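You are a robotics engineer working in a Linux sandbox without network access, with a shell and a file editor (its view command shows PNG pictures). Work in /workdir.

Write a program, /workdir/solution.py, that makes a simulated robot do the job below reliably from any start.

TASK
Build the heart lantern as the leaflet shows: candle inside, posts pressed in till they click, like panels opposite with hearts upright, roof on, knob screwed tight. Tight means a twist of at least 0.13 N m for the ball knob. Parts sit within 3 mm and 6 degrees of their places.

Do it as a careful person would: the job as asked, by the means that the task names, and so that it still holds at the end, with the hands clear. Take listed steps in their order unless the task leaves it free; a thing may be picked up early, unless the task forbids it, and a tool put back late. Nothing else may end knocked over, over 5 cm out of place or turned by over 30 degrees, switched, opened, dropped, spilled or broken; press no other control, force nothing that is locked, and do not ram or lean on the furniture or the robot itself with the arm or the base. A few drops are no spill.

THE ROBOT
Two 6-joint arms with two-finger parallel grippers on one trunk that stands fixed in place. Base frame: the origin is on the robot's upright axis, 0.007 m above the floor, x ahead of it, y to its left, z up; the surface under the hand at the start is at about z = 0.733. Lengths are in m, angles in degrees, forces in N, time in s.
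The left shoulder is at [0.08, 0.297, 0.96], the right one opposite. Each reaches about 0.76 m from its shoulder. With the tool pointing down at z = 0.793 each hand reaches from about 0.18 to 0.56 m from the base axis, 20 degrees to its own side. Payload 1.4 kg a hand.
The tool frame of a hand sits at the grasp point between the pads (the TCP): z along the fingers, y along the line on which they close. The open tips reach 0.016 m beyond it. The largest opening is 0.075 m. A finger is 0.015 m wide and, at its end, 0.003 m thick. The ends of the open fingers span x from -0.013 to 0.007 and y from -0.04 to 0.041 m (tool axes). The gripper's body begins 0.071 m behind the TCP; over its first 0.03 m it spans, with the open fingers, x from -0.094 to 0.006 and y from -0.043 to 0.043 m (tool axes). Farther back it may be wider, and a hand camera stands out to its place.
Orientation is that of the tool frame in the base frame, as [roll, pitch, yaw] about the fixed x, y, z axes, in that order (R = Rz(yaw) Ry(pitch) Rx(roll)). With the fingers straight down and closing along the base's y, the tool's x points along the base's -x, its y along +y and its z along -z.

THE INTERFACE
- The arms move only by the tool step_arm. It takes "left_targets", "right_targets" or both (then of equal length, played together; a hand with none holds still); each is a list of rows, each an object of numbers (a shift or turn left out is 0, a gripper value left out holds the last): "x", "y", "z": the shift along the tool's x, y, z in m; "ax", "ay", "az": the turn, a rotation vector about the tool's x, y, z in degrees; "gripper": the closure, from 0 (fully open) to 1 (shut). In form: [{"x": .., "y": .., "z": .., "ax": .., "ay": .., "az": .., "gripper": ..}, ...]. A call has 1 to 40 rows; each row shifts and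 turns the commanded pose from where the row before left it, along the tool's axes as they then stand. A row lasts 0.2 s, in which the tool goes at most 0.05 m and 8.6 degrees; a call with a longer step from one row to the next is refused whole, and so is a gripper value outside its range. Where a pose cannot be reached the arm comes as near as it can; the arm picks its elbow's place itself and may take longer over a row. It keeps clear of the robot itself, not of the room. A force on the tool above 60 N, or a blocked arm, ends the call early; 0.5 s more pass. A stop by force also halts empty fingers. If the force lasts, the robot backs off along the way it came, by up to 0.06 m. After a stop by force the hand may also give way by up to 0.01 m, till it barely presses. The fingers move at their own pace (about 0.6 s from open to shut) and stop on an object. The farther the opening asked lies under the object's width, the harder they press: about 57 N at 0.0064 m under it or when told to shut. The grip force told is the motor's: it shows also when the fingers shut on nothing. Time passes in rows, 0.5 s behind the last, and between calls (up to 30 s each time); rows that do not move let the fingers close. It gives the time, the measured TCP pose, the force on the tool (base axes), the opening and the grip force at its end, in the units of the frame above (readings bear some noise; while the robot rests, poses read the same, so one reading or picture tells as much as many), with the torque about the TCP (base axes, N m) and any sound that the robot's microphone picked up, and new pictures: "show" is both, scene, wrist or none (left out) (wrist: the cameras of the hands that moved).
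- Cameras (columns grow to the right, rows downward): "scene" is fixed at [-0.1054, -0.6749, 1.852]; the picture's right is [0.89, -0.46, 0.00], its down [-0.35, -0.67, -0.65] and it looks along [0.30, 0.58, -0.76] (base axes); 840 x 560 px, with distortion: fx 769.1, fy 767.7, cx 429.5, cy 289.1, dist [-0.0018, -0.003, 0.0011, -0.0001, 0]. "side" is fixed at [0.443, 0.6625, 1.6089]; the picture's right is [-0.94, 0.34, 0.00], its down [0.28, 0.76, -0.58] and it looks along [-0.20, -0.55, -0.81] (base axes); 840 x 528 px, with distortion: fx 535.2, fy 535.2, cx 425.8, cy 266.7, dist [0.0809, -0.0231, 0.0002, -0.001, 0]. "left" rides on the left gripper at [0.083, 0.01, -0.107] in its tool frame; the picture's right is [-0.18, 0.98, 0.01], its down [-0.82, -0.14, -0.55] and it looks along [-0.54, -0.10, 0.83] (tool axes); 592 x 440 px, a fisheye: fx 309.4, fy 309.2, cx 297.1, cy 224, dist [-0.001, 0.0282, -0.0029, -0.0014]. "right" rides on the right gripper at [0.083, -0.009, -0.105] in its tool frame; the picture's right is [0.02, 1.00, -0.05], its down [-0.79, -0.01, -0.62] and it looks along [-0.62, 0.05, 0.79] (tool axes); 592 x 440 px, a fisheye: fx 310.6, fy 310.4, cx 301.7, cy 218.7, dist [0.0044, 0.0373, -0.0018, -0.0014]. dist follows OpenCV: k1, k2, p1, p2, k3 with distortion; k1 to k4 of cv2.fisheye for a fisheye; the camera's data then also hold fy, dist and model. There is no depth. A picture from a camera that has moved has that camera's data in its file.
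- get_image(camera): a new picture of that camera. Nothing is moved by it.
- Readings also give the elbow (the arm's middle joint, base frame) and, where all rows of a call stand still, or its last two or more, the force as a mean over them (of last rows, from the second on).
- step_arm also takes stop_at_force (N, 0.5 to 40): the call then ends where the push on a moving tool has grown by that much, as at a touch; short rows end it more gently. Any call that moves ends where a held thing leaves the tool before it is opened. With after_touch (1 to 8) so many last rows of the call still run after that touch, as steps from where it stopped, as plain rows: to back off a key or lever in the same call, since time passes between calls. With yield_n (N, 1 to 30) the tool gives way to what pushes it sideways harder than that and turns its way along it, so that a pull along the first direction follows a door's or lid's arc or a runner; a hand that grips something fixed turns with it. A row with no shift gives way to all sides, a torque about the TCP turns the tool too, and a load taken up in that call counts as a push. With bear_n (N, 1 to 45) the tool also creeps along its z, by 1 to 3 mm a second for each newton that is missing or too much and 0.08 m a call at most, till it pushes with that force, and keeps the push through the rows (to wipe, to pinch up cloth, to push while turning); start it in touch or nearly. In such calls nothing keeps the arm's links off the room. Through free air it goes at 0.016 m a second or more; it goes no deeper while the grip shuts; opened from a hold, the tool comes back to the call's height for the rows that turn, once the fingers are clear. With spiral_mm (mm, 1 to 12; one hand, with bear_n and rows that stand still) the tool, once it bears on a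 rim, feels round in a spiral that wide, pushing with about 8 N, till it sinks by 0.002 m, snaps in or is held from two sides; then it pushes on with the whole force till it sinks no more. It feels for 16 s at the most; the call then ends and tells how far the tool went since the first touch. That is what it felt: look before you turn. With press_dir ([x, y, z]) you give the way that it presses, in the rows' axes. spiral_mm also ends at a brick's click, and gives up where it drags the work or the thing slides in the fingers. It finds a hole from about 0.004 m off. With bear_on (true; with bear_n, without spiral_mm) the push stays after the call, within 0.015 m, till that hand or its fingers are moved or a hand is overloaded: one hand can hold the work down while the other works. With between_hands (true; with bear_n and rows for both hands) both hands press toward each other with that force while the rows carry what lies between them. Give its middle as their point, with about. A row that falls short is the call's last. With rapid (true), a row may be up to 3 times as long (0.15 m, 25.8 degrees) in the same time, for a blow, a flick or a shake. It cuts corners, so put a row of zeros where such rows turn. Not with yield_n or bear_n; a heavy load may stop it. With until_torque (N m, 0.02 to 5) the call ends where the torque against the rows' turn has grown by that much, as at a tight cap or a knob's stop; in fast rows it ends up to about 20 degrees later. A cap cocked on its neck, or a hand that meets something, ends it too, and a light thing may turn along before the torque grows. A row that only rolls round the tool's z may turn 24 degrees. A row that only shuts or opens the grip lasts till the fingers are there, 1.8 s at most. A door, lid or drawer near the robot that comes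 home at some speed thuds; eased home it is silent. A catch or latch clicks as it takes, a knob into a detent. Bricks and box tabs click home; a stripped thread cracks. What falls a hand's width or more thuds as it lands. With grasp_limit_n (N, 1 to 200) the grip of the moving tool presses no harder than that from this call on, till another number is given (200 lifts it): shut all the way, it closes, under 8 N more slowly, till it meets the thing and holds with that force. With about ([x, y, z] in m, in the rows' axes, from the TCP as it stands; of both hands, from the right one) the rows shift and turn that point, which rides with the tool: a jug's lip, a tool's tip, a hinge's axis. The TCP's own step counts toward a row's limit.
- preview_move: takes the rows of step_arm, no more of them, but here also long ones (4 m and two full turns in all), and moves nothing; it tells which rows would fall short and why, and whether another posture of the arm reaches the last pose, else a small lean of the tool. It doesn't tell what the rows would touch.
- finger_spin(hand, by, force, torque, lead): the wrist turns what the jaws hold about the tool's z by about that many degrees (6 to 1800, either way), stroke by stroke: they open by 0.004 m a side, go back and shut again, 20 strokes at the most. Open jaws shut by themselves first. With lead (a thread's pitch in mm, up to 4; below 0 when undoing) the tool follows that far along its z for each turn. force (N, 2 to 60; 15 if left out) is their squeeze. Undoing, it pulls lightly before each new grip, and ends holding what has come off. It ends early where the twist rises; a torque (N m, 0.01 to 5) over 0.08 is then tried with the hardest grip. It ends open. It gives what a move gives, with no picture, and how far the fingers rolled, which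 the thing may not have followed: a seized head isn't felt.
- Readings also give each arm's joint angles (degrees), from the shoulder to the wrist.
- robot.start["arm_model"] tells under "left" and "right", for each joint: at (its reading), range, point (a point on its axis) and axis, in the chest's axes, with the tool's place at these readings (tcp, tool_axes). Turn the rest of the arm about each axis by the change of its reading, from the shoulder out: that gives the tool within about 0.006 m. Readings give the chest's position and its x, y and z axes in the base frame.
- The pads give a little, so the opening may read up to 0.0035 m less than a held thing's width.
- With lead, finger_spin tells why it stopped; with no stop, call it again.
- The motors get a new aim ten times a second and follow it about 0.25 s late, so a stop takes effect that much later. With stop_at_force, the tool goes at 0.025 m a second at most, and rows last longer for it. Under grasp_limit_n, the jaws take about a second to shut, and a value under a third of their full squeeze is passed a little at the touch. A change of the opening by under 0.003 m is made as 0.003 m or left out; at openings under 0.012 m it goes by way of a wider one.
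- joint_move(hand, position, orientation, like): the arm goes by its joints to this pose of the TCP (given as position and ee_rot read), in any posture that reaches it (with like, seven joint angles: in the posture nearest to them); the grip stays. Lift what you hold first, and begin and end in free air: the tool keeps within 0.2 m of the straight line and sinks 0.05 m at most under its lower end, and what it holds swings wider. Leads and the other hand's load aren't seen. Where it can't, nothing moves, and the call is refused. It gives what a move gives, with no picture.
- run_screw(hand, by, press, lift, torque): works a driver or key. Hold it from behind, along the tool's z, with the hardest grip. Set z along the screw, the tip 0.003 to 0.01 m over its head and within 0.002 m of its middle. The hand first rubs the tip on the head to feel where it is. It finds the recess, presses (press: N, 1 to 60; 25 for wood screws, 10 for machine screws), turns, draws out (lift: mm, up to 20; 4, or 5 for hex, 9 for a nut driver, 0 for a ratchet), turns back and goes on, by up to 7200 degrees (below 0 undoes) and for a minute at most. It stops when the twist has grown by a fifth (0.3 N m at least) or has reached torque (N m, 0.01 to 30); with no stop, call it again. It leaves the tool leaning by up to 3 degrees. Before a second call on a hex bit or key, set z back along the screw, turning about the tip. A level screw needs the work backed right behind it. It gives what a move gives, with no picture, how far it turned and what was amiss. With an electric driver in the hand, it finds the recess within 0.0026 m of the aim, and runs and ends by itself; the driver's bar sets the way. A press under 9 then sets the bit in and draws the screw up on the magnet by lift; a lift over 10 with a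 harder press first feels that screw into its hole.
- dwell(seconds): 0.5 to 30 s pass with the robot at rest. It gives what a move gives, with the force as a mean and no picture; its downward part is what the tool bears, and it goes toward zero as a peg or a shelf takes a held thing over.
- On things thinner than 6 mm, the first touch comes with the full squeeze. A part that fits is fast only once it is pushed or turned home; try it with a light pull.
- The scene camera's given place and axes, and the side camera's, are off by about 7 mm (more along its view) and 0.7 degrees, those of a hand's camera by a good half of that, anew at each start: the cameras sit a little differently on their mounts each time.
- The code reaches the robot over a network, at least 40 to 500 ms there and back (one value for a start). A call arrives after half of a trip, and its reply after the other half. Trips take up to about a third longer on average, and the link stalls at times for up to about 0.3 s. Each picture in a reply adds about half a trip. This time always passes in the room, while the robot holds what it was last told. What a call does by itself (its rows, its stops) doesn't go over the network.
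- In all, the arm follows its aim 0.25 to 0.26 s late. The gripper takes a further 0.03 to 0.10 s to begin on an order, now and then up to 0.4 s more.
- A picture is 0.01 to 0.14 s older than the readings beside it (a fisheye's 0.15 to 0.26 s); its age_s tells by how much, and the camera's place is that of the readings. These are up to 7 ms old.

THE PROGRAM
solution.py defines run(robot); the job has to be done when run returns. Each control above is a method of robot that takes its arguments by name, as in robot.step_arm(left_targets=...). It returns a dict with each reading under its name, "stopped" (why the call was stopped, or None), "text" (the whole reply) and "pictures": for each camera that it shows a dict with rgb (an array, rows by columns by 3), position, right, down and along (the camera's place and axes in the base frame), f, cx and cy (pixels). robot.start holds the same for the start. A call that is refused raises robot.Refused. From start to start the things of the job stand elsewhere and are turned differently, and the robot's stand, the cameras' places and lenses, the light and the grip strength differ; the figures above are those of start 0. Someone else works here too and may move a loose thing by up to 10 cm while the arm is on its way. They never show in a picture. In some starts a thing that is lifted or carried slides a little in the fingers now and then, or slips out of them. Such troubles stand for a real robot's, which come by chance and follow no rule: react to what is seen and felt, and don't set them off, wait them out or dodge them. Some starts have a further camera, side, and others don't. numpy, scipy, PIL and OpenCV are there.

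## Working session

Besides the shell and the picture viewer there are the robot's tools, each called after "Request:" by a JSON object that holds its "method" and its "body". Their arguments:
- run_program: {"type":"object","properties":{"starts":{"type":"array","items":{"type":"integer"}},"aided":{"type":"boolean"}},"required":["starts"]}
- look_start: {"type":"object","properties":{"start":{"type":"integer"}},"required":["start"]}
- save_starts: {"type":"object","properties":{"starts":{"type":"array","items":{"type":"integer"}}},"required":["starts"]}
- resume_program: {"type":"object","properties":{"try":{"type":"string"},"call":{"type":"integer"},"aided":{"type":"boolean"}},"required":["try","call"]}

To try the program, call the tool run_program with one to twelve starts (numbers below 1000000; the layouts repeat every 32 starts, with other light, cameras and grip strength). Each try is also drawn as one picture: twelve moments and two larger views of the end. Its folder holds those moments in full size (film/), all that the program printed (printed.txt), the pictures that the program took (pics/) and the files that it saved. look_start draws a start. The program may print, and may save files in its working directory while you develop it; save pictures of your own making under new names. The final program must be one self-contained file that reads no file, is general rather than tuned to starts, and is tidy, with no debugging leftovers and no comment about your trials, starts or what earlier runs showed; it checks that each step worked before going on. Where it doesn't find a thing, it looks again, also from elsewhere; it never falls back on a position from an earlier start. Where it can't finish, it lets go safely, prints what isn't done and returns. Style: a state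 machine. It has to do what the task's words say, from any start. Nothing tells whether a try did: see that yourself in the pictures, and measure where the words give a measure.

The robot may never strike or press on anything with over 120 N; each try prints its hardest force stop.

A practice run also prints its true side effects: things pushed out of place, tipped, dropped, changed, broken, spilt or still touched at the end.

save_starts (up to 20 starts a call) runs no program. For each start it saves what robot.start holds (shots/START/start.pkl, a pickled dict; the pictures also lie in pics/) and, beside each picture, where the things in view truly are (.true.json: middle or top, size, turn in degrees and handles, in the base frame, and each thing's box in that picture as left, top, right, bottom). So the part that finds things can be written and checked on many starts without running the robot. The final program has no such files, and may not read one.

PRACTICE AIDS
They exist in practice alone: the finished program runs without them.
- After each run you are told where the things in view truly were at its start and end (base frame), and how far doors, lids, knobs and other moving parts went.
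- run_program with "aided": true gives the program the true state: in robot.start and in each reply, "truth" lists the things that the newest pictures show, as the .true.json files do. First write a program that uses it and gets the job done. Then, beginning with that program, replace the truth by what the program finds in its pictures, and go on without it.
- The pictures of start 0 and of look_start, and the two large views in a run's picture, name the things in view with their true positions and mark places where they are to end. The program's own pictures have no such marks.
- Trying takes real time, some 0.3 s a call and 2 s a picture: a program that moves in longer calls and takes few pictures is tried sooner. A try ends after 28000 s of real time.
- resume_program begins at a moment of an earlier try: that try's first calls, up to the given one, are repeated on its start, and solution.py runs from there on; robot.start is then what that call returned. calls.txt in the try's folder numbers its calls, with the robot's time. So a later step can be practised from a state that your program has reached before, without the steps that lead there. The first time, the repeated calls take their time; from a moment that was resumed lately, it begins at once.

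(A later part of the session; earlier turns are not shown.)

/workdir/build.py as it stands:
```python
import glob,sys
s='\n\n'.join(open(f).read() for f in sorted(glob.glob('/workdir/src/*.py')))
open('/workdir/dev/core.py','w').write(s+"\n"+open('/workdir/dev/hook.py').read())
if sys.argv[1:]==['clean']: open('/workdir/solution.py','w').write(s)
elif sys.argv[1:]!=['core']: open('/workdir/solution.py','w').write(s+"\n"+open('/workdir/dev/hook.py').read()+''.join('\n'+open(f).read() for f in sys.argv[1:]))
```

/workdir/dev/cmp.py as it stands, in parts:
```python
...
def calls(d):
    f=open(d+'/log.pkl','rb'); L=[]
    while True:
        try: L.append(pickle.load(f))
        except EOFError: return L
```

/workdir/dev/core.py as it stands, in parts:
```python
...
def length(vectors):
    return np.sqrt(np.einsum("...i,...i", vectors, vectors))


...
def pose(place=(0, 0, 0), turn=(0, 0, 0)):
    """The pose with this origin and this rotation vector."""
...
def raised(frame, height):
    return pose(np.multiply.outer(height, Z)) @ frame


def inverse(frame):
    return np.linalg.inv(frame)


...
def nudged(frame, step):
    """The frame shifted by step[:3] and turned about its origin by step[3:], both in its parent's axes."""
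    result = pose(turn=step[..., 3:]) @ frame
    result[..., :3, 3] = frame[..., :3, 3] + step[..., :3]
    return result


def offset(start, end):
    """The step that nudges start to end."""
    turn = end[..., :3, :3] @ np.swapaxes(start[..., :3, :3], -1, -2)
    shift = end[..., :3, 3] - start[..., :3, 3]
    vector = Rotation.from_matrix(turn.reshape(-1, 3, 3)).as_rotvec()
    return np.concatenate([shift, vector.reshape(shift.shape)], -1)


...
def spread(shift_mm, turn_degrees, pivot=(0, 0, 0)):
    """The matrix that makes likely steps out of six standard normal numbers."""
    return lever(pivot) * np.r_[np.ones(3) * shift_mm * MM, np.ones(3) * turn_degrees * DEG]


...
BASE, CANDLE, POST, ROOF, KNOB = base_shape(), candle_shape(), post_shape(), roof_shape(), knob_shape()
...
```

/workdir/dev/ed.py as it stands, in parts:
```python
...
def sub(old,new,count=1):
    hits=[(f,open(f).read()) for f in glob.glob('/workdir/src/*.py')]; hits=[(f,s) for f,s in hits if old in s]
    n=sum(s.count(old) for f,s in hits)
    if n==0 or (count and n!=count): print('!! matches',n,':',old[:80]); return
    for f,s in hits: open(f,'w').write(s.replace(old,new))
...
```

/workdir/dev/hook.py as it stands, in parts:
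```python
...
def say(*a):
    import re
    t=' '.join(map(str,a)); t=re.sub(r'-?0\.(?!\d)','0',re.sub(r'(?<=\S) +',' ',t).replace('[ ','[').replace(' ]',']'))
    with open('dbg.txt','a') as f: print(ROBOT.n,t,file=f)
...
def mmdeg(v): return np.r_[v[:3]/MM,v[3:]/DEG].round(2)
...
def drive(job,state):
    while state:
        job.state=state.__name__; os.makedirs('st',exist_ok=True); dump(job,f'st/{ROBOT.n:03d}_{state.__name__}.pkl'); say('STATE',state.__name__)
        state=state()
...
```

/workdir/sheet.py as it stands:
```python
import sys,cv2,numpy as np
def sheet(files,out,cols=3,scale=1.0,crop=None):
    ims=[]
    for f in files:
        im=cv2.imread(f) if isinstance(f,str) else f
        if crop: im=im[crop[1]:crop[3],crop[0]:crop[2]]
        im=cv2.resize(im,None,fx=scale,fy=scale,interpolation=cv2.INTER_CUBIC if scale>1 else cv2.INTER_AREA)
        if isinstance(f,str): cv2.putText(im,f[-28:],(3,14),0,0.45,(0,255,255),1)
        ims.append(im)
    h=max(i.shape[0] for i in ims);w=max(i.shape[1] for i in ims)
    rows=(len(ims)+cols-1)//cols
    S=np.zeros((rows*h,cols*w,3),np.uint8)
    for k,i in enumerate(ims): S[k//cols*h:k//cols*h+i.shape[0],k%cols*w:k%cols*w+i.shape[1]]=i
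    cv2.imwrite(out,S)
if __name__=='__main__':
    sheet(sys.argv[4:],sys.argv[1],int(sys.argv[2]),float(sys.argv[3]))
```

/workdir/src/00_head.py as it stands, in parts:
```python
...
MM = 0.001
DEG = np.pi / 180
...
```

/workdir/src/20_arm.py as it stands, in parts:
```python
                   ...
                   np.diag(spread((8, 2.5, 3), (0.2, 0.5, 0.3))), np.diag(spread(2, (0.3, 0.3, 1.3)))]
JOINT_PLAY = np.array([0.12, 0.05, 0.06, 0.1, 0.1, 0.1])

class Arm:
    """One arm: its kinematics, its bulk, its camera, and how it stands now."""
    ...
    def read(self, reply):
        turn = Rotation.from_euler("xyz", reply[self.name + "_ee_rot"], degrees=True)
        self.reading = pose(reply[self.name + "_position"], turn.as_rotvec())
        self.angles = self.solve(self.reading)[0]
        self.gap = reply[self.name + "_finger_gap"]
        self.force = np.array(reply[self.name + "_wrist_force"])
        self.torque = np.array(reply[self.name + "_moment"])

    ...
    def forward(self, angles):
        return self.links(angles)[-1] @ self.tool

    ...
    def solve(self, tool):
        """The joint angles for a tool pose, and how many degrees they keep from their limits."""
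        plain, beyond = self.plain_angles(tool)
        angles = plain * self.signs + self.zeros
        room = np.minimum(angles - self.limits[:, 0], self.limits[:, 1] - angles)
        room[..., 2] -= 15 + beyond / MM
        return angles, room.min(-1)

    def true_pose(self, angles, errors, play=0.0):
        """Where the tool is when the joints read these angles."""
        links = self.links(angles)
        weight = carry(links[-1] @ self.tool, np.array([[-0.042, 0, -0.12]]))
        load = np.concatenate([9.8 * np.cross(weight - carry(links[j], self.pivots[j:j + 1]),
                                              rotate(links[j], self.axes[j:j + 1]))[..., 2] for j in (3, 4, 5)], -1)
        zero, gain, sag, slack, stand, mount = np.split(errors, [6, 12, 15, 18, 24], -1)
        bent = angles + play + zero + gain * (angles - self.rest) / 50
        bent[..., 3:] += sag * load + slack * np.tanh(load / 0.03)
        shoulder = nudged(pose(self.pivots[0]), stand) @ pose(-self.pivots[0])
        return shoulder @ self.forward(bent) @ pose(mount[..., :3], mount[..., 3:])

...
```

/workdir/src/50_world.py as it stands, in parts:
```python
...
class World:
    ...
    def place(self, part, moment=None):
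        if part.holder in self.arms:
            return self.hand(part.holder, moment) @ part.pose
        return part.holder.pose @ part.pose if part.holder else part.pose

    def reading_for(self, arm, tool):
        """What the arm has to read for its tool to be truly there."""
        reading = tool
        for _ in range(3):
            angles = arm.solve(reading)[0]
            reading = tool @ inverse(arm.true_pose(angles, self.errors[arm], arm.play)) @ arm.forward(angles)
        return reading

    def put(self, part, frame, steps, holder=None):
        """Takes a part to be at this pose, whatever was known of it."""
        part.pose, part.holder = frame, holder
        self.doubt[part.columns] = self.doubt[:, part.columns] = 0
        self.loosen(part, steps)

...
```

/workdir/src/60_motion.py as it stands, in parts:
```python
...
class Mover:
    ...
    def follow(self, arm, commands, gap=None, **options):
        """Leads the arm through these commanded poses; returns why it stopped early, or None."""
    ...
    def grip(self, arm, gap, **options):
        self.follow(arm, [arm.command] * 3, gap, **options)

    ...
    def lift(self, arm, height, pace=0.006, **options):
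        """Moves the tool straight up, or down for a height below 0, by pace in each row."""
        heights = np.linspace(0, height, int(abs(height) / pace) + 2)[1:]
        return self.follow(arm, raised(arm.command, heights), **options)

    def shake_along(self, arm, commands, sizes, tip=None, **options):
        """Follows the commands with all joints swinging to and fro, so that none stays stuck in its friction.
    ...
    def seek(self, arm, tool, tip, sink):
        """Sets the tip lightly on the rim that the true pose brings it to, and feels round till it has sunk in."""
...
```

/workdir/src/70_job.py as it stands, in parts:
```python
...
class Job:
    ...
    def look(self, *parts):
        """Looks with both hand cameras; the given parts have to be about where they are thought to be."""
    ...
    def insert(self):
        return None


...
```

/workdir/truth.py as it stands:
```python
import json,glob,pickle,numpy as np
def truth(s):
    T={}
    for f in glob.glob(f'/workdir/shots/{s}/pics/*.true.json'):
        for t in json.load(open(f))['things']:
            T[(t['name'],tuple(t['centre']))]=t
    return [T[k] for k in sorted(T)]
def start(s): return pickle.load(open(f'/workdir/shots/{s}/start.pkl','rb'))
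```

```bash
cd /workdir && cat src/60_motion.py src/65_plan.py src/70_job.py dev/hook.py
```

```text
# ---------------------------------------------------------------- moving

TRAVEL_ROOM = 0.02
AMPLE_ROOM = 0.03
ARM_TO_ARM = 0.015
# Joint swings (degrees) that shake an arm out of its friction.
SHAKE = np.array([0.6, 1.0, 1.0, 0.9, 0.7, 1.0])
LIGHT_TOUCH = 0.006  # a command this far beyond a touch presses with about 2 N


class Mover:
    """Drives the arms around what the World knows of."""

    def __init__(self, robot, world):
        self.robot, self.world = robot, world
        self.text = ""

    def call(self, name, **arguments):
        try:
            reply = getattr(self.robot, name)(**arguments)
        except self.robot.Refused as refusal:
            raise Setback(f"{name} was refused: {refusal}") from refusal
        for arm in self.world.arms:
            arm.read(reply)
        self.text += reply["text"]
        return reply

    def follow(self, arm, commands, gap=None, **options):
        """Leads the arm through these commanded poses; returns why it stopped early, or None."""
        rows, reached, here = [], [], arm.command
        for command in commands:
            start, step = here, offset(here, command)
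            count = int(max(length(step[:3]) / 0.035, length(step[3:]) / (7.5 * DEG))) + 1
            for k in range(1, count + 1):
                local = offset(pose(), inverse(here) @ nudged(start, step * k / count))
                shift, turn = local[:3].round(4), (local[3:] / DEG).round(1)
                rows.append(dict(zip(("x", "y", "z", "ax", "ay", "az"), np.r_[shift, turn].tolist())))
                here = here @ pose(shift, turn * DEG)
                reached.append(here)
        if gap is not None:
            rows[0]["gripper"] = float(np.clip(1 - gap / FULL_GAP, 0, 1))
        for first in range(0, len(rows), 40):
            reply = self.call("step_arm", **{arm.name + "_targets": rows[first:first + 40]}, **options)
            if reply["stopped"]:
                arm.command = arm.reading
                return reply["stopped"]
            arm.command = reached[first:first + 40][-1]
        return None

    def grip(self, arm, gap, **options):
        self.follow(arm, [arm.command] * 3, gap, **options)

    def snapshot(self, *arms):
        self.call("dwell", seconds=0.5)
        pictures = [Picture(arm, self.robot.get_image(camera=arm.name)["pictures"][arm.name]["rgb"]) for arm in arms]
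        return Moment(self.world.arms, pictures)

    def obstacles(self, but=()):
        """Everything in the way but the arms, what they hold, and the given parts."""
        world = self.world
        boxes = [PLATFORM, TRUNK, Box(pose(), (0.1, -1, 0.5), (1.2, 1, world.level))]
        if any(part.pose is None for part in world.parts[:-2]):
            boxes.append(Box(pose(), (0.17, -0.7, 0.5), (0.9, 0.7, world.level + 0.155)))
        for part in world.known():
            if part.holder not in world.arms and part not in but:
                boxes += world.part_boxes(part, world.place(part))
        return boxes

    def other(self, arm):
        return self.world.arms[arm is self.world.arms[0]]

    def arm_boxes(self, arm, angles):
        """An arm in this posture, with what it holds, as an obstacle to the other one."""
        tool = arm.true_pose(angles, self.world.errors[arm])
        boxes = arm.boxes(angles, tool, arm.gap, ARM_TO_ARM)
        for part in self.world.known():
            if part.holder is arm:
                boxes += self.world.part_boxes(part, tool @ part.pose)
        return boxes

    def load_balls(self, part, frame):
        edges = part.shape.edges[::2]
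        size = self.world.scale * MM
        return np.c_[carry(frame, edges[:, :3] * size), edges[:, 12] * size]

    def room(self, arm, angles, balls, boxes, tools=None):
        """For each posture, how far the arm and the balls on its hand keep from the boxes."""
        if tools is None:
            tools = arm.true_pose(angles, self.world.errors[arm])
        links = arm.link_centres(angles)[:, 3:]
        centres = np.concatenate([carry(tools, balls[:, :3]), links], 1)
        radii = np.tile(np.r_[balls[:, 3], np.full(links.shape[1], LINK_RADIUS)], len(angles))
        points = centres.reshape(-1, 3)
        low, high = np.array(points.T - radii - AMPLE_ROOM, order="C"), np.array(points.T + radii + AMPLE_ROOM, order="C")
        room = np.full(len(points), AMPLE_ROOM)
        for box in boxes:
            middle, reach = box.frame[:3, 3:], np.abs(box.frame[:3, :3]) @ box.half[:, None] + box.pad
            near = np.flatnonzero(((high > middle - reach) & (low < middle + reach)).all(0))
            if len(near):
                room[near] = np.minimum(room[near], box.distance(points[near]) - radii[near])
        return room.reshape(centres.shape[:2]).min(1, initial=AMPLE_ROOM)

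    def route(self, arm, goal):
        """Postures that lead from the present one to the goal through free air."""
        other = self.other(arm)
        boxes = self.obstacles() + self.arm_boxes(other, other.angles)
        balls = np.concatenate([arm.hand_balls(arm.gap)] + [self.load_balls(part, part.pose)
                                                            for part in self.world.known() if part.holder is arm])
        ends = np.array([arm.solve(arm.command)[0], goal])
        end_room = self.room(arm, ends, balls, boxes)

        def free(postures):
            needed = (end_room + (length(postures[:, None] - ends) * 0.8 - 2) * MM).min(1)
            return self.room(arm, postures, balls, boxes) > np.minimum(needed, TRAVEL_ROOM)

        def between(first, second):
            return np.linspace(first, second, int(length(second - first) / 2.5) + 2)

        if free(between(*ends)).all():
            return ends
        nodes = np.linspace(*ends, 900) + RANDOM.standard_normal((900, 6)) * RANDOM.uniform(4, 35, (900, 1))
        above = arm.solve(raised(arm.forward(ends)[:, None], np.arange(0.02, 0.17, 0.02)).reshape(-1, 4, 4))[0]
        nodes = np.clip(np.r_[above, RANDOM.permutation(nodes)], arm.limits[:, 0] + 3, arm.limits[:, 1] - 3)
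        nodes = nodes[(np.abs(arm.solve(arm.forward(nodes))[0] - nodes).max(1) < 1) & (nodes[:, 2] > 18)
                      & (lean(arm.forward(nodes)) > 110)]
        nodes = np.r_[ends, nodes[free(nodes)][:120]]
        costs = length(nodes[:, None] - nodes) + 5
        checked = set()
        for _ in range(300):
            following = dijkstra(costs, indices=1, return_predecessors=True)[1]
            if following[0] < 0:
                break
            path = [0]
            while path[-1] != 1:
                path.append(following[path[-1]])
            for a, b in set(itertools.pairwise(path)) - checked:
                if not free(between(nodes[a], nodes[b])).all():
                    costs[a, b] = costs[b, a] = 0
                    break
                checked.add((a, b))
            else:
                return nodes[path]
        raise Setback(f"the {arm.name} arm finds no free way")

    def travel(self, arm, tool):
        """Takes the tool to a true pose, around all that is known."""
        arm.play = np.zeros(6)
        reading = self.world.reading_for(arm, tool)
        goal = np.clip(arm.solve(reading)[0], arm.limits[:, 0] + 1, arm.limits[:, 1] - 1)
        commands = []
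        for first, second in itertools.pairwise(self.route(arm, goal)):
            postures = np.linspace(first, second, int(length(second - first) / 5) + 2)[1:]
            commands += [*arm.forward(postures), arm.forward(second)]
        stopped = self.follow(arm, commands)
        if stopped:
            raise Setback(f"the {arm.name} arm was stopped on its way: {stopped}")

    def lift(self, arm, height, pace=0.006, **options):
        """Moves the tool straight up, or down for a height below 0, by pace in each row."""
        heights = np.linspace(0, height, int(abs(height) / pace) + 2)[1:]
        return self.follow(arm, raised(arm.command, heights), **options)

    def shake_along(self, arm, commands, sizes, tip=None, **options):
        """Follows the commands with all joints swinging to and fro, so that none stays stuck in its friction.

        The swings are matched so that the tip (tool axes) hardly moves.
        """
        angles = arm.solve(commands)[0]
        swings = grid(*[(1, -1)] * 6) * SHAKE
        tips = (arm.forward(angles[0] + np.r_[swings, np.zeros((1, 6))]) @ pose(0 * Z if tip is None else tip))[:, :3, 3]
        swing = swings[length(tips[:-1] - tips[-1]).argmin()] * RANDOM.choice((1, -1))
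        beats = np.multiply.outer(sizes * (-1) ** np.arange(len(commands)), swing)
        shaken = commands @ inverse(arm.forward(angles)) @ arm.forward(angles + beats)
        return self.follow(arm, [*shaken, commands[-1]], **options)

    def approach(self, arm, tool, tolerance, tip=None):
        """Goes straight to a true pose nearby, and shakes the arm till its tip has settled there."""
        wanted, at_tip = self.world.reading_for(arm, tool), pose(0 * Z if tip is None else tip)
        way = offset(arm.command, wanted)
        shares = np.linspace(0, 1, int(length(way[:3]) / 0.008) + 2)[1:, None]
        stopped = self.follow(arm, nudged(arm.command, shares * way))
        for attempt in range(6):
            miss = offset(arm.reading @ at_tip, wanted)
            say('   approach', attempt, mmdeg(miss).round(1))
            if stopped:
                raise Setback(f"the {arm.name} arm was stopped: {stopped}")
            if attempt == 5 or length(miss * (1, 1, 0.5, 0.04, 0.04, 0.04)) < tolerance * (1 + 0.2 * attempt):
                return
            stopped = self.shake_along(arm, np.array([wanted] * 14), np.linspace(1.6, 0.3, 14), tip)

    def seek(self, arm, tool, tip, sink):
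        """Sets the tip lightly on the rim that the true pose brings it to, and feels round till it has sunk in."""
        aim = raised(self.world.reading_for(arm, tool), -sink - LIGHT_TOUCH)
        entry = (tool @ pose(tip))[2, 3]
        commands = nudged(arm.command, np.linspace(0.1, 1, 10)[:, None] * offset(arm.command, aim))
        for radius in (1.5, 3, 4, 5.5, None):
            stopped = self.shake_along(arm, commands, 1, tip)
            say('   seek', mmdeg(offset(tool @ pose(tip), self.world.hand(arm) @ pose(tip))).round(1), arm.force)
            if (self.world.hand(arm) @ pose(tip))[2, 3] < entry - sink:
                return True
            if stopped or radius is None:
                return False
            commands = pose(np.r_[compass(14), [X, 0 * X]] * radius * MM) @ aim

    def vantage(self, arm, points, postures):
        """A tool pose from which the arm's camera sees the points, clear of the other arm's postures.

        It looks across the view that the other arm's camera has in the last of them.
        """
        other, count = self.other(arm), 4000
        tools = (pointing(RANDOM.uniform(-150, 150, count), RANDOM.uniform(5, 70, count))
                 @ turned(Z, RANDOM.uniform(-70, 70, count)))
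        sights = unit(RANDOM.uniform((-0.45, -0.5, 1), (0.45, -0.15, 1), (count, 3))) * RANDOM.uniform(0.2, 0.5, (count, 1))
        middle = points.mean(0)
        tools = pose(middle - carry(tools @ arm.mount, sights[:, None])[:, 0]) @ tools
        angles, margins = arm.solve(tools)
        rays = unit(middle - (tools @ arm.mount)[:, :3, 3])
        other_ray = unit((middle - (other.forward(postures[-1]) @ other.mount)[:3, 3]) * (1, 1, 0))
        merits = (-length(sights) / 0.12 - 1.5 * (rays @ other_ray) ** 2 - 6 * (rays[:, 2] + 0.55) ** 2
                  - length(angles - arm.angles) / 300)
        last = self.arm_boxes(other, postures[-1])
        boxes = self.obstacles() + [box for posture in (other.angles, *postures) for box in self.arm_boxes(other, posture)]
        order = np.argsort(-merits)
        order = order[margins[order] > 7]
        order = order[self.room(arm, angles[order], arm.hand_balls(arm.gap), boxes, tools[order]) >= AMPLE_ROOM][:40]
        if not len(order):
            raise Setback(f"the {arm.name} arm finds no place to look from")
        blockers = self.obstacles() + last
        for k in order:
            camera = tools[k] @ arm.mount
            local, sight = carry(inverse(camera), points), points - camera[:3, 3]
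            depth = free_depth(blockers + arm.boxes(angles[k], tools[k], arm.gap), camera[:3, 3], unit(sight))
            merits[k] += 4 * np.mean(arm.lens.shows(local, arm.lens.pixels(local)) & (depth > length(sight) - 0.012))
        return tools[order[merits[order].argmax()]]
# ---------------------------------------------------------------- planning

ORDER = ((CANDLE,), (POST,), PANELS, (ROOF,), (KNOB,))
HOVER = 0.025
WALL_TOP = BASE_TOP - TENON + POST_TOP


class Handling:
    """How a kind of part is held and where it goes, in mm.

    grip: the height of the grasp point on the part; width: what the fingers close on; slack: how
    much wider they open; hover: how far over its grasp the hand is clear of the part; clear: the
    lift that frees it from where it stands; seats: its places in the base, each a quarter turn on;
    depth: how far it slides into its seat; foot: the half size of what enters first; tolerance:
    how well that has to be lined up.
    """

    def __init__(self, grip, width, slack, hover, clear, seat, seats, depth, foot, tolerance, tilts):
        self.grip, self.width, self.slack, self.hover, self.clear = grip, width, slack, hover, clear
        self.seat, self.seats, self.depth, self.foot, self.tolerance = seat, seats, depth, foot, tolerance
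        self.tilts = np.arange(tilts[0], tilts[1] + 1, 5.0)


HANDLING = {
    CANDLE: Handling(44, 44, 22, 68, 25, (0, 0, BASE_TOP), 1, RING_TOP - BASE_TOP, (16, 16), 0.7, (-25, 50)),
    POST: Handling(118, 20, 18, 45, 30, (SOCKET_SPAN, SOCKET_SPAN, BASE_TOP - TENON), 4, TENON, (6, 6), 0.4, (-10, 55)),
    PINK_PANEL: Handling(106, 4, 16, 42, 40, (0, SOCKET_SPAN, BASE_TOP), 4, WALL_TOP - BASE_TOP, (44, 2), 0.45, (-60, 60)),
    ROOF: Handling(60, 36, 22, 45, 25, (0, 0, WALL_TOP - 2), 1, 4, (70, 70), 0.7, (0, 45)),
    KNOB: Handling(19, 30, 18, 42, 25, (0, 0, WALL_TOP - 2 + ROOF_TOP), 1, STUD_TOP - ROOF_TOP, (8, 8), 0.5, (-25, 45)),
}
HANDLING[GREY_PANEL] = HANDLING[PINK_PANEL]


class Step:
    """One part's way into the lantern: grasp is the tool's pose on the part, seat the part's in the base."""

    def __init__(self, part, arm, grasp, seat, number, scale):
        handling = HANDLING[part.shape]
        self.part, self.arm, self.grasp, self.seat, self.number = part, arm, grasp, seat, number
        self.width, self.depth = handling.width * scale * MM, handling.depth * scale * MM
        self.opening = min(self.width + handling.slack * MM, FULL_GAP)
        self.hover, self.clear, self.tolerance = handling.hover * MM, handling.clear * MM, handling.tolerance * MM
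        self.corners = grid((1, -1), (1, -1), (0,)) * (*handling.foot, 0) * scale * MM


class Planner:
    """Chooses arms, grasps and seats that can be reached with room to spare."""

    def __init__(self, world, mover):
        self.world, self.mover = world, mover

    def ease(self, arm, tools, heights, gap, boxes):
        """For each tool pose, how easily the arm holds it at all these heights over it; -inf if not."""
        flat = tools.reshape(-1, 4, 4)
        ease, alive = np.zeros(len(flat)), np.arange(len(flat))
        for height in heights:
            lifted = raised(flat[alive], height)
            angles, margins = arm.solve(self.world.reading_for(arm, lifted))
            room = np.zeros(len(alive))
            within = margins > 2
            room[within] = self.mover.room(arm, angles[within], arm.hand_balls(gap), boxes, lifted[within])
            here = -np.maximum(1 - margins / 12, 0) ** 2 - 2 * np.maximum(1 - room / 0.012, 0) ** 2
            ease[alive] = np.minimum(ease[alive], np.where(room > 1 * MM, here, -np.inf))
            alive = alive[room > 1 * MM]
            if not len(alive):
                break
        return ease.reshape(tools.shape[:-2])

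    def next_step(self, parts):
        """The easiest next step for parts of one kind, such that the others can follow."""
        world, shape = self.world, parts[0].shape
        handling, size = HANDLING[shape], self.world.scale * MM
        turns = turned(Z, np.arange(0, 360, shape.period or 15))
        grasps = pose(Z * handling.grip * size) @ pointing(0, handling.tilts)
        seats = turned(Z, 90 * np.arange(handling.seats)) @ pose(np.multiply(handling.seat, size))
        gap = min((handling.width * size + handling.slack * MM), FULL_GAP)
        loose = [part for part in parts if part.holder is None]
        free = sorted(set(range(len(seats))) - {part.seat for part in parts if part.holder})
        options = {}
        for arm in world.arms:
            picks = [self.ease(arm, part.pose @ turns[:, None] @ grasps, (0, handling.hover * MM), gap,
                               self.mover.obstacles(but=[part])) for part in loose]
            places = [self.ease(arm, world.base.pose @ seats[number] @ turns[:, None] @ grasps,
                                (0, handling.depth * size + HOVER), gap, self.mover.obstacles()) for number in free]
            for (part, pick), (number, place) in itertools.product(zip(loose, picks), zip(free, places)):
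                merits = pick.max(0) + place.max(0) - ((handling.tilts - 15) / 60) ** 2
                best = merits.argmax()
                if merits[best] > options.get((part, number), (-np.inf,))[0]:
                    first, second = turns[pick[:, best].argmax()], turns[place[:, best].argmax()]
                    step = Step(part, arm, first @ grasps[best], seats[number] @ second @ inverse(first), number, world.scale)
                    options[part, number] = merits[best], step
        schemes = []
        for numbers in itertools.permutations(free):
            pairs = list(zip(loose, numbers))
            kinds = {number: part.shape for part, number in pairs + [(part, part.seat) for part in parts if part.holder]}
            if all(kinds[number] is kinds[(number + 2) % len(seats)] for number in kinds):
                schemes.append([options.get(pair, (-10, None)) for pair in pairs])
        scheme = max(schemes, key=lambda steps: sum(merit for merit, _ in steps))
        step = max(scheme, key=lambda option: option[0])[1]
        if step is None:
            raise Setback(f"no arm can bring a {shape.name} to its place")
        say('PLAN', step.part.shape.name, step.arm.name, 'seat', step.number, 'tilt', round(180 - lean(step.grasp)), np.array([m for m, _ in scheme]))
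        return step
# ---------------------------------------------------------------- the job

# Where the left hand surveys the table from (the right one mirrors it): x, y, z, heading, tilt, roll.
LOOKOUTS = ((0.26, 0.30, 1.00, 0, 4, 0), (0.33, 0.42, 0.99, -40, 22, 15), (0.46, 0.30, 0.99, -15, 22, -25),
            (0.44, 0.16, 0.98, -60, 20, 35), (0.36, 0.03, 1.00, -35, 18, -30), (0.24, 0.06, 0.98, 10, 8, -35),
            (0.27, 0.17, 1.03, -35, 12, 0), (0.27, 0.30, 1.00, -40, 28, 0))


class Job:
    def __init__(self, robot):
        self.arms = [Arm(name, robot.start) for name in ("left", "right")]
        self.world = World(self.arms)
        self.mover = Mover(robot, self.world)
        self.planner = Planner(self.world, self.mover)
        self.step = None

    def tour(self):
        moments = []
        for arm in self.arms:
            for x, y, z, yaw, tilt, roll in LOOKOUTS:
                self.mover.travel(arm, pose((x, y * arm.side, z)) @ pointing(yaw * arm.side, tilt)
                                  @ turned(Z, roll * arm.side))
                moments.append(self.mover.snapshot(arm))
        return moments

    def digest(self, moments):
        world = self.world
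        for arm in self.arms:
            calibrate_camera(arm, [moment.pictures[0] for moment in moments if moment.pictures[0].arm is arm])
        world.calibrate(moments)
        world.find_board(moments)
        near = TABLE[world.board.distance(TABLE + Z * world.level) < 0.04]
        for part in world.parts[1:]:
            world.find(part, moments, near) or world.find(part, moments)
        world.fit(moments, (6, 5, 4, 3, 2, 2))
        world.level = world.base.pose[2, 3]

    def look(self, *parts):
        """Looks with both hand cameras; the given parts have to be about where they are thought to be."""
        watched = {}
        for part in parts:
            if part.holder in self.arms:
                watched[part] = spread((1, 0.1, 1), (0.1, 1, 0.1), -part.pose[:3, 3])
            elif part is self.world.base:
                watched[part] = spread((1.5, 1.5, 0.1), (0.01, 0.01, 1))
            else:
                watched[part] = spread((1, 1, 0.5), (0.5, 0.5, 1.5))
        missing = self.world.update(self.mover.snapshot(*self.arms), watched)
        if missing:
            raise Setback(f"the {missing[0].shape.name} is not where it was")

    # -- states: each returns the next one

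    def survey(self):
        self.digest(self.tour())
        return self.choose

    def choose(self):
        for shapes in ORDER:
            parts = [part for part in self.world.parts if part.shape in shapes]
            if any(part.holder is None for part in parts):
                self.step = self.planner.next_step(parts)
                return self.reach
        return None

    def reach(self):
        step, mover = self.step, self.mover
        watcher = mover.other(step.arm)
        pick, place = step.part.pose @ step.grasp, self.world.base.pose @ step.seat @ step.grasp
        tools = np.array([pick, raised(pick, step.hover), place, raised(place, step.depth + HOVER), raised(place, step.depth)])
        foot = raised(self.world.base.pose @ step.seat, step.depth)
        mover.travel(watcher, mover.vantage(watcher, carry(foot, step.corners), step.arm.solve(tools)[0]))
        mover.grip(step.arm, step.opening)
        mover.travel(step.arm, tools[1])
        self.look(step.part)
        return self.take

    def take(self):
        step, mover, world = self.step, self.mover, self.world
        arm, part = step.arm, step.part
        mover.approach(arm, raised(part.pose @ step.grasp, step.hover), 2 * MM)
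        mover.approach(arm, part.pose @ step.grasp, 1.2 * MM)
        self.look(part)
        slip = offset(pose(), inverse(world.hand(arm)) @ part.pose @ step.grasp)
        mover.grip(arm, 0)
        say('   gap', arm.gap, step.width, 'slip', mmdeg(slip), ROBOT.last[arm.name+'_finger_force'])
        if not -5 * MM < arm.gap - step.width < 3 * MM:
            raise Setback(f"the fingers did not close on the {part.shape.name}")
        held = nudged(pose(), slip * (1, 0, 1, 0, 1, 0)) @ inverse(step.grasp)
        world.put(part, held, spread((1, 0.4, 1), (0.4, 1, 0.5), -held[:3, 3]), arm)
        mover.lift(arm, step.clear, 0.004)
        self.look(part)
        return self.line_up

    def line_up(self):
        step, mover, world = self.step, self.mover, self.world
        arm, part = step.arm, step.part
        mover.travel(arm, raised(world.base.pose @ step.seat @ inverse(part.pose), step.depth + HOVER))
        self.look(part, world.base)
        tool = raised(world.base.pose @ step.seat @ inverse(part.pose), step.depth + 8 * MM)
        mover.approach(arm, tool, 1.5 * MM, part.pose[:3, 3])
        self.look(part, world.base)
        return self.insert

    def insert(self):
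        return None


def run(robot):
    job = Job(robot)
    state = job.survey
    while state:
        state = state()
# ======== development only
import pickle, os, time, io, traceback
cv2.setNumThreads(1)
np.set_printoptions(precision=2,suppress=True,linewidth=200)
_G=globals()
class _P(pickle.Pickler):
    def persistent_id(s,o):
        if isinstance(o,Rec): return 'ROBOT'
        if isinstance(o,Shape) or (isinstance(o,type) and o.__module__==Job.__module__ and _G.get(o.__name__) is o):
            return [k for k,v in _G.items() if v is o][0]
class _U(pickle.Unpickler):
    def persistent_load(s,k): return _G.get(k)
def dump(o,f):
    with open(f,'wb') as h: _P(h).dump(o)
def load(f): return _U(open(f,'rb')).load()
def say(*a):
    import re
    t=' '.join(map(str,a)); t=re.sub(r'-?0\.(?!\d)','0',re.sub(r'(?<=\S) +',' ',t).replace('[ ','[').replace(' ]',']'))
    with open('dbg.txt','a') as f: print(ROBOT.n,t,file=f)
class Rec:
    def __init__(s,robot):
        s.r=robot; s.start=robot.start; s.Refused=robot.Refused; s.n=0; s.f=open('log.pkl','wb'); s.truth=robot.start.get('truth'); s.keep('start',{},s.start)
    def keep(s,name,k,r):
        pickle.dump((name,k,{**r,'pictures':{c:{a:b for a,b in p.items() if a!='rgb'} for c,p in r.get('pictures',{}).items()}}),s.f); s.f.flush()
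    def __getattr__(s,name):
        def f(**k):
            s.n+=1
            try: r=getattr(s.r,name)(**k)
            except s.Refused as e: say('REFUSED',name,e); s.keep(name,k,{}); raise
            s.keep(name,k,r); s.last=r
            if r.get('truth'): s.truth=r['truth']
            if r['stopped']: say('STOP',r['stopped'])
            for l in r['text'].split('\n'):
                if 'sound' in l or 'heard' in l or 'microph' in l: say('SOUND',l)
            return r
        return f
def overlay(world,moment,picture,z=2):
    cam=world.hand(picture.arm,moment)@picture.arm.mount; boxes=world.blockers(moment)
    im=cv2.resize(picture.rgb[:,:,::-1],None,fx=z,fy=z,interpolation=cv2.INTER_CUBIC)
    for part in world.known():
        P,D,ok=outline(part.shape.edges,world.scale,inverse(cam)@world.place(part,moment)); uv=picture.lens.pixels(P)
        ok=ok&picture.lens.shows(P,uv)&(free_depth(boxes,cam[:3,3],rotate(cam,unit(P)))>length(P)-2*MM)
        for p in uv[ok]: cv2.circle(im,tuple((((p+.5)*z-.5)*16).astype(int)),12,(0,255,255) if part.holder else (0,255,0),-1,cv2.LINE_AA,4)
    return im
def mmdeg(v): return np.r_[v[:3]/MM,v[3:]/DEG].round(2)
_run=run
def run(robot):
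    _G['ROBOT']=Rec(robot)
    try: _G['_run'](ROBOT)
    except Exception: say(traceback.format_exc()); print(traceback.format_exc()[-600:])
_update=World.update
def _upd(self,moment,watched):
    old={p:p.pose for p in watched}
    r=_update(self,moment,watched); os.makedirs('dbg',exist_ok=True)
    if 'ROBOT' in _G:
        cv2.imwrite(f'dbg/{ROBOT.n:03d}.jpg',np.hstack([overlay(self,moment,p) for p in moment.pictures]),[1,88])
        say('  look',*[f"{p.shape.name} {np.array(p.score)} {mmdeg(offset(old[p],p.pose)).round(1)}" for p in watched],'MISSING' if r else '')
    return r
World.update=_upd
def drive(job,state):
    while state:
        job.state=state.__name__; os.makedirs('st',exist_ok=True); dump(job,f'st/{ROBOT.n:03d}_{state.__name__}.pkl'); say('STATE',state.__name__)
        state=state()
def resume(f):
    job=load(f); ROBOT.n=int(os.path.basename(f).split('_')[0]); return job
```

```bash
cd /workdir && cat dev/cmp.py && cat t16.py | head -30 && sed -n 118,132p runs/012_start26/calls.txt | cut -c1-200
```

```text
import sys; sys.path.insert(0,'/workdir/dev'); sys.path.insert(0,'/workdir')
from core import *
import core
from truth import truth,start
from sheet import sheet
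def tname(t): 
    n=t['name']; return n if 'rack' in n else n.split()[-1]
def tpose(t): return pose([*t['centre'][:2],(t['foot_top_z'][0]*2+t['centre'][2]-t['size'][2]/2)/3])@turned(Z,t['yaw'])
def compare(w,tr):
    out=[]
    for p in w.parts:
        n=p.shape.name; k=n if 'rack' in n else n.split()[-1]; c=[tpose(t) for t in tr if tname(t)==k]
        sc=getattr(p,'score',1)
        if p.pose is None: out.append(f'{n} {sc:.2f} MISSING'); continue
        if not c: out.append(f'{n} {sc:.2f} ?'); continue
        T=min(c,key=lambda T:length(T[:3,3]-p.pose[:3,3])); d=(p.pose[:3,3]-T[:3,3])/MM; per=p.shape.period
        if p is w.base: d0=d
        else: d=d-d0
        out.append(f"{n[:6]} {sc:.2f} ({d[0]:.0f},{d[1]:.0f},{d[2]:.0f}|{((heading(p.pose)-heading(T)+per/2)%per-per/2) if per else 0:.0f},{lean(p.pose):.1f})")
    return ' '.join(out).replace('-0,','0,').replace('-0|','0|')
def calls(d):
    f=open(d+'/log.pkl','rb'); L=[]
    while True:
        try: L.append(pickle.load(f))
        except EOFError: return L
import sys; sys.path.insert(0,'/workdir/dev')
from cmp import *
core.say=print
j=load('runs/010_start7/dig.pkl'); j.planner=Planner(j.world,j.mover)
for p in j.world.parts: p.seat=None
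for sh in ORDER:
    t=time.time(); st=j.planner.next_step([p for p in j.world.parts if p.shape in sh]); print(time.time()-t)
    place=j.world.base.pose@st.seat@st.grasp; t=time.time(); o=j.mover.other(st.arm); T=j.mover.vantage(o,carry(raised(j.world.base.pose@st.seat,st.depth),st.corners),st.arm.solve(np.array([st.part.pose@st.grasp,place]))[0]); print((T@o.mount)[:3,3],time.time()-t)
118 246.9 s step_arm
119 248.4 s step_arm
120 250.2 s step_arm
121 252.0 s step_arm
122 253.7 s step_arm
123 255.4 s step_arm
124 257.1 s step_arm
125 258.8 s step_arm
126 260.6 s step_arm
127 261.9 s step_arm
128 263.4 s step_arm
129 266.1 s step_arm
130 267.0 s joint_move
131 268.2 s dwell
132 268.4 s get_image
```

View /workdir/runs/012_start26/dbg/133.jpg

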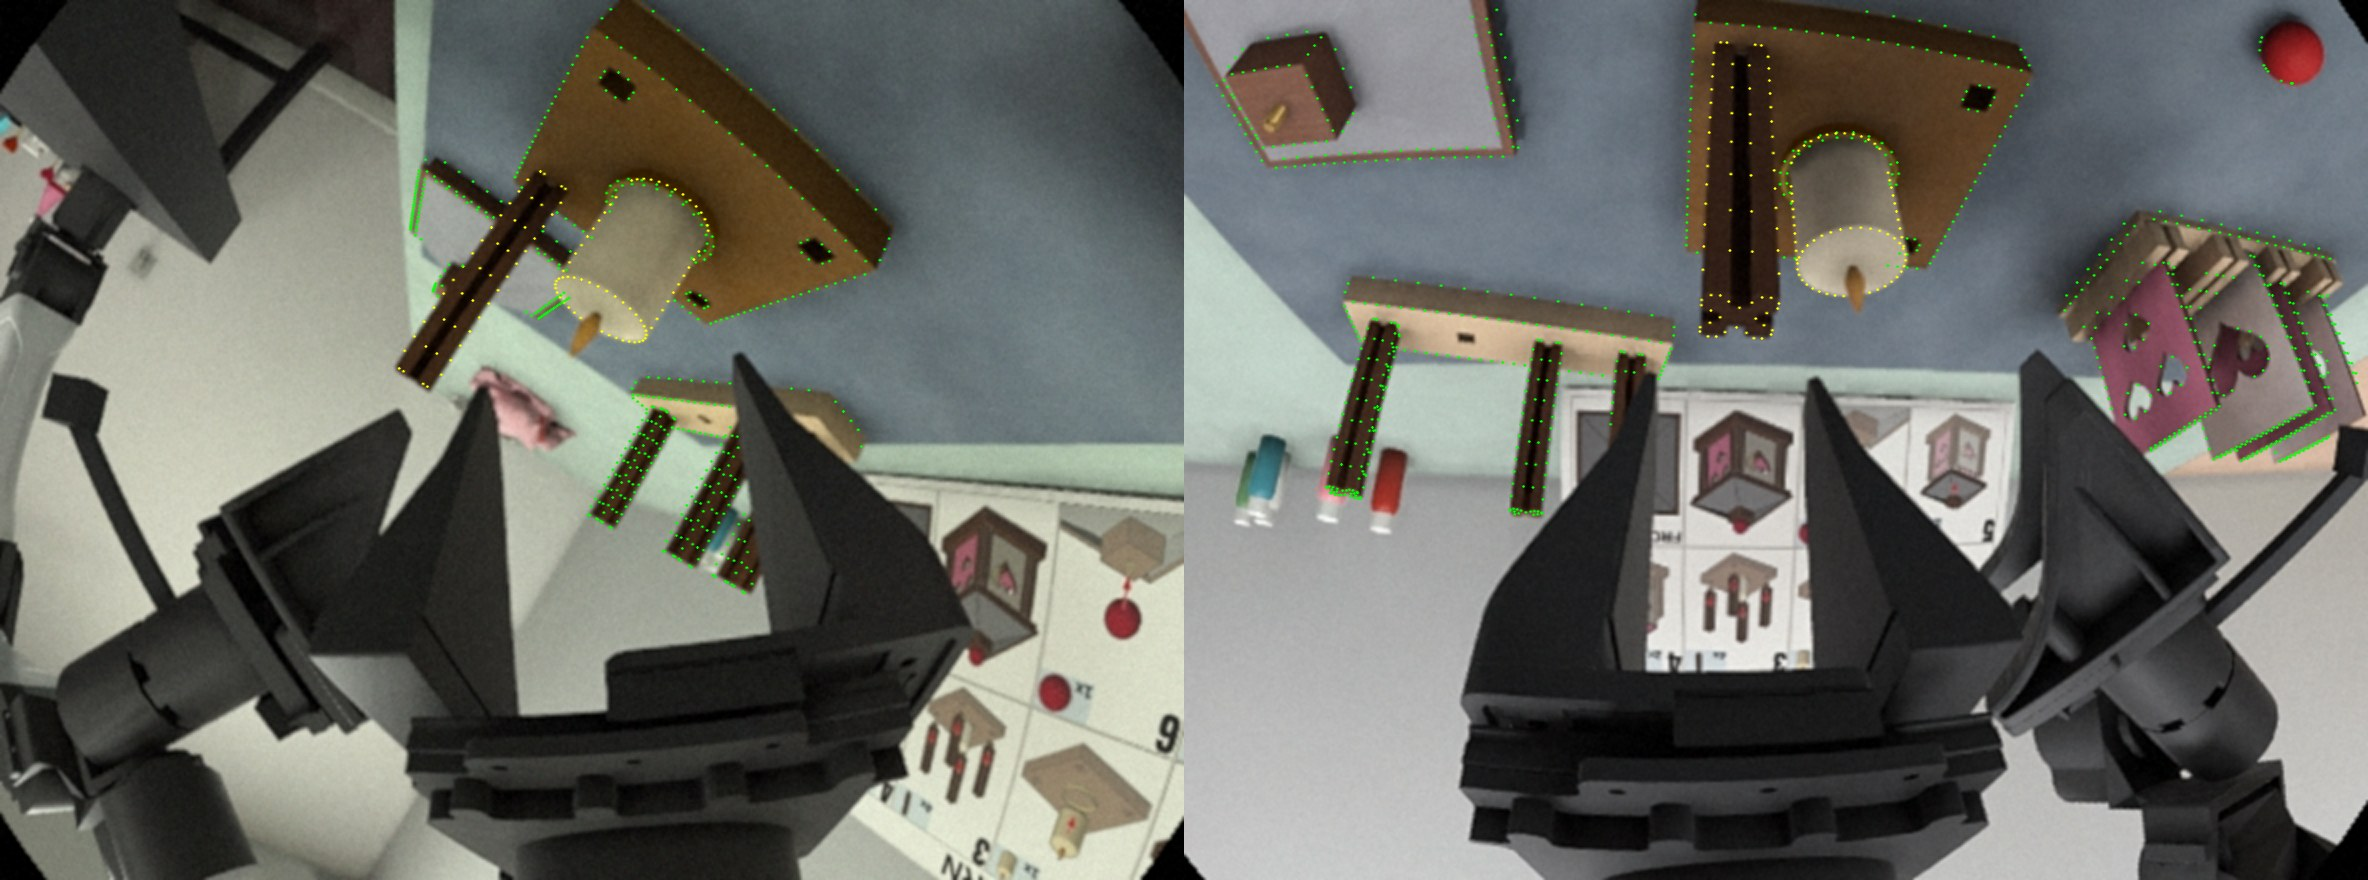

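```bash
cd /workdir && export OMP_NUM_THREADS=1 OPENBLAS_NUM_THREADS=1 && cat > t20.py <<'E'
import sys; sys.path.insert(0,'/workdir/dev')
from cmp import *
L=calls('runs/012_start26'); st=start(26)
arm=Arm('right',st); cmd=arm.reading
def jac(arm,q):
    T=arm.forward(q+np.r_[np.zeros((1,6)),np.eye(6)*1e-3]); return offset(T[0],T[1:]).T/(1e-3*DEG)
for n,(name,k,r) in enumerate(L):
    if name=='step_arm':
        for row in k.get('right_targets',[]):
            cmd=cmd@pose([row[c] for c in 'xyz'],np.array([row['a'+c] for c in 'xyz'])*DEG)
    if 117<=n<=129:
        arm.read(r); J=jac(arm,arm.angles); tau=J.T@np.r_[arm.force,arm.torque]; dq=arm.angles-arm.solve(cmd)[0]
        print(n,arm.angles.round(0),'dq',dq.round(2),'tau',tau.round(2),'K',(tau/(dq*DEG)).round(0))
print(L[121][2]['text']); print(L[168][2]['text'])
E
python3 t20.py
```

```text
Traceback (most recent call last):
  File "/workdir/t20.py", line 12, in <module>
    arm.read(r); J=jac(arm,arm.angles); tau=J.T@np.r_[arm.force,arm.torque]; dq=arm.angles-arm.solve(cmd)[0]
    ~~~~~~~~^^^
  File "/workdir/dev/core.py", line 189, in read
    turn = Rotation.from_euler("xyz", reply[self.name + "_ee_rot"], degrees=True)
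                                      ~~~~~^^^^^^^^^^^^^^^^^^^^^^^
KeyError: 'right_ee_rot'
```

```bash
cd /workdir && export OMP_NUM_THREADS=1 OPENBLAS_NUM_THREADS=1 && sed -i 's/if 117<=n<=129:/if 118<=n<=129:/' t20.py && python3 t20.py
```

```text
118 [ 52.  29.  94.  30. 109.  39.] dq [-0.04  0.06  0.05 -0.08 -0.01  0.23] tau [ 0.04 -0.17 -0.56 -0.41 -0.01  0.09] K [ -55. -149. -629.  290.  118.   23.]
119 [ 52.  29.  95.  29. 110.  39.] dq [ 0.11 -0.89 -0.03  0.47  0.19 -0.34] tau [-0.01 -0.07  0.74  0.68  0.04 -0.1 ] K [   -5.     5. -1545.    84.    11.    17.]
120 [ 52.  29.  96.  29. 110.  39.] dq [ 0.25 -1.94 -1.09  2.45  0.19 -0.36] tau [ 0.1  -3.3  -1.56  0.3   0.13 -0.13] K [23. 97. 82.  7. 38. 21.]
121 [ 52.  29.  96.  28. 110.  39.] dq [ 0.1  -2.98 -1.88  3.88  0.39 -0.46] tau [ 0.19 -4.9  -2.38  0.27  0.15 -0.09] K [106.  94.  73.   4.  22.  11.]
122 [ 52.  29.  97.  26. 110.  39.] dq [ 0.23 -4.55 -1.94  4.83  0.88 -0.47] tau [ 1.   -7.4  -3.96 -0.03  0.14 -0.07] K [245.  93. 117.  -0.   9.   8.]
123 [ 53.  29.  97.  26. 111.  38.] dq [ 0.37 -5.86 -2.55  6.43  1.15 -0.57] tau [ 0.97 -8.47 -3.87  0.39  0.24 -0.11] K [149.  83.  87.   3.  12.  11.]
124 [ 53.  29.  98.  25. 111.  38.] dq [ 0.54 -7.28 -2.89  7.81  1.68 -0.6 ] tau [  1.15 -10.8   -4.42   0.79   0.41  -0.19] K [122.  85.  88.   6.  14.  18.]
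125 [ 53.  29.  98.  24. 111.  38.] dq [ 0.67 -8.23 -3.12  9.15  2.   -0.77] tau [  1.21 -11.42  -3.98   1.26   0.48  -0.3 ] K [104.  79.  73.   8.  14.  22.]
126 [ 53.  30.  99.  23. 112.  38.] dq [ 0.96 -9.6  -3.33 10.    2.93 -0.94] tau [  1.77 -13.61  -4.98   1.22   0.52  -0.28] K [106.  81.  86.   7.  10.  17.]
127 [ 53.  29.  96.  27. 111.  39.] dq [ 0.45 -1.28  0.75 -1.29  1.68 -0.21] tau [ 0.    1.47  1.98  0.95  0.09 -0.1 ] K [  0. -66. 152. -42.   3.  27.]
128 [ 53.  30.  96.  28. 110.  39.] dq [ 0.38 -0.46  0.61 -0.43  0.58  0.2 ] tau [-0.36  0.21  0.76  0.51  0.16 -0.08] K [-54. -27.  72. -67.  16. -22.]
129 [ 52.  27.  88.  40. 110.  39.] dq [ 0.1   0.47  0.26 -0.18  0.25 -0.06] tau [-0.27  0.29  0.52  0.31  0.09 -0.04] K [-152.   36.  113. -100.   20.   36.]
time_s: 252.0
left_position: [0.3919, 0.1753, 0.8717]
left_ee_rot: [-134.7, 25.0, 155.1]
left_wrist_force: [-0.2, 0.0, 0.2]
left_moment: [0.07, 0.05, 0.03]
left_finger_gap: 0.0628
left_finger_force: 0.1
left_joint angles: [2.0, 29.7, 0.0, 102.2, 48.3, 39.6, -33.4]
left_elbow: [0.2109, 0.2951, 1.189]
right_position: [0.3662, 0.0461, 0.868]
right_ee_rot: [176.9, 32.8, -172.0]
right_wrist_force: [-2.9, -2.5, 12.8]
right_moment: [-0.22, 0.38, -0.05]
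right_finger_gap: 0.018
right_finger_force: 54.1
right_joint angles: [52.3, 29.3, 0.0, 96.1, 27.8, 109.8, 38.6]
right_elbow: [0.151, -0.182, 1.1902]
right joints allow a turn about the tool's z of: [80.0, -160.0]
chest position: [-0.0003, -0.0002, 0.96]
chest axes: [[1.0, 0.0, 0.0003], [0.0, 1.0, 0.0001], [-0.0003, -0.0001, 1.0]]
heard: snap
time_s: 336.4
left_position: [0.4871, 0.2015, 0.8923]
left_ee_rot: [-147.3, 22.5, 149.0]
left_wrist_force: [-1.7, -0.4, -0.6]
left_mean force: [-1.74, -0.35, -0.12]
left_moment: [-0.01, 0.02, 0.04]
left_finger_gap: 0.0628
left_finger_force: 0.1
left_joint angles: [1.8, 46.2, 0.0, 64.5, 68.0, 51.0, -35.4]
left_elbow: [0.27, 0.293, 1.1431]
right_position: [0.4696, 0.0683, 0.866]
right_ee_rot: [177.9, 33.0, -171.3]
right_wrist_force: [-5.6, -3.6, 10.1]
right_mean force: [-8.42, -6.48, 7.95]
right_moment: [-0.16, 0.36, 0.11]
right_finger_gap: 0.018
right_finger_force: 54.0
right_joint angles: [44.7, 48.8, 0.0, 64.2, 38.2, 106.9, 31.0]
right_elbow: [0.2149, -0.1459, 1.1341]
right joints allow a turn about the tool's z of: [80.0, -150.0]
chest position: [-0.0003, -0.0003, 0.9598]
chest axes: [[1.0, 0.0, 0.0002], [0.0, 1.0, 0.0001], [-0.0002, -0.0001, 1.0]]
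heard: snap
```

```bash
cd /workdir
cat dev/ed.py; cat > /tmp/e.py <<'E'
from ed import *
sub('''JOINT_PLAY = np''','''STIFFNESS = np.array([80, 80, 80, 10, 10, 10]) * DEG  # N m for each degree that a joint trails its command
JOINT_PLAY = np''')
sub('''    def true_pose(self''','''    def pressing(self, reading, force):
        """The command under which the tool, held up at this reading, presses straight down with this force."""
        angles = self.solve(reading)[0]
        rise = (self.forward(angles + np.eye(6) * 0.01) - self.forward(angles))[:, 2, 3] / (0.01 * DEG)
        return reading @ inverse(self.forward(angles)) @ self.forward(angles - np.multiply.outer(force, rise / STIFFNESS))

    def true_pose(self''')
E
PYTHONPATH=dev python3 /tmp/e.py
cat > dev/x1.py <<'E'
def insert(self):
    step,mover,world=self.step,self.mover,self.world; arm,part=step.arm,step.part
    def rep(t): say('   ',t,mmdeg(offset(world.base.pose@step.seat,world.place(part))).round(1),'lag',mmdeg(offset(arm.command,arm.reading)).round(1),arm.force,arm.torque,arm.gap)
    if part.shape is ROOF: return None
    final=world.base.pose@step.seat@inverse(part.pose); tip=part.pose[:3,3]
    if not mover.seek(arm,raised(final,step.depth),tip,3*MM): say('NOT IN'); self.look(part,world.base); return None
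    aim=arm.pressing(raised(world.reading_for(arm,final),-.001),2.5); way=offset(arm.command,aim)
    mover.shake_along(arm,nudged(arm.command,np.linspace(0,1,int(length(way[:3])/.005)+3)[1:,None]*way),.8,tip); rep('down')
    if part.shape is POST:
        T=arm.reading; f0=2.5
        for f in (7,10,13,16,20,25,30):
            mover.follow(arm,arm.pressing(T,np.linspace(f0,f,4)[1:])); rep(f); f0=f
            if 'snap' in ROBOT.last['text']: break
        mover.follow(arm,arm.pressing(T,np.linspace(f0,1,6)[1:])); rep('back')
    world.put(part,inverse(world.base.pose)@world.place(part),spread(1,1),world.base); part.seat=step.number
    mover.grip(arm,step.opening); mover.lift(arm,step.hover+.01)
    self.look(part,world.base); say('   sits',mmdeg(offset(step.seat,part.pose)))
    return self.choose
Job.insert=insert
def _run(robot):
    job=Job(robot); drive(job,job.survey)
E
cat > /tmp/e.py <<'E'
from ed import *
sub("miss = offset(arm.reading @ at_tip, wanted)","miss = offset(arm.reading @ at_tip, wanted @ at_tip)")
E
PYTHONPATH=dev python3 /tmp/e.py; python3 build.py dev/x1.py
```

```text
import glob
def sub(old,new,count=1):
    hits=[(f,open(f).read()) for f in glob.glob('/workdir/src/*.py')]; hits=[(f,s) for f,s in hits if old in s]
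    n=sum(s.count(old) for f,s in hits)
    if n==0 or (count and n!=count): print('!! matches',n,':',old[:80]); return
    for f,s in hits: open(f,'w').write(s.replace(old,new))
def span(first,last,new):
    """replaces from first up to (not including) last; last=None: to end of file"""
    hits=[(f,open(f).read()) for f in glob.glob('/workdir/src/*.py')]; hits=[(f,s) for f,s in hits if first in s]
    if len(hits)!=1 or hits[0][1].count(first)!=1: print('!! span',first[:80]); return
    f,s=hits[0]; a=s.index(first); b=s.index(last,a+len(first)) if last else len(s); open(f,'w').write(s[:a]+new+s[b:])
```

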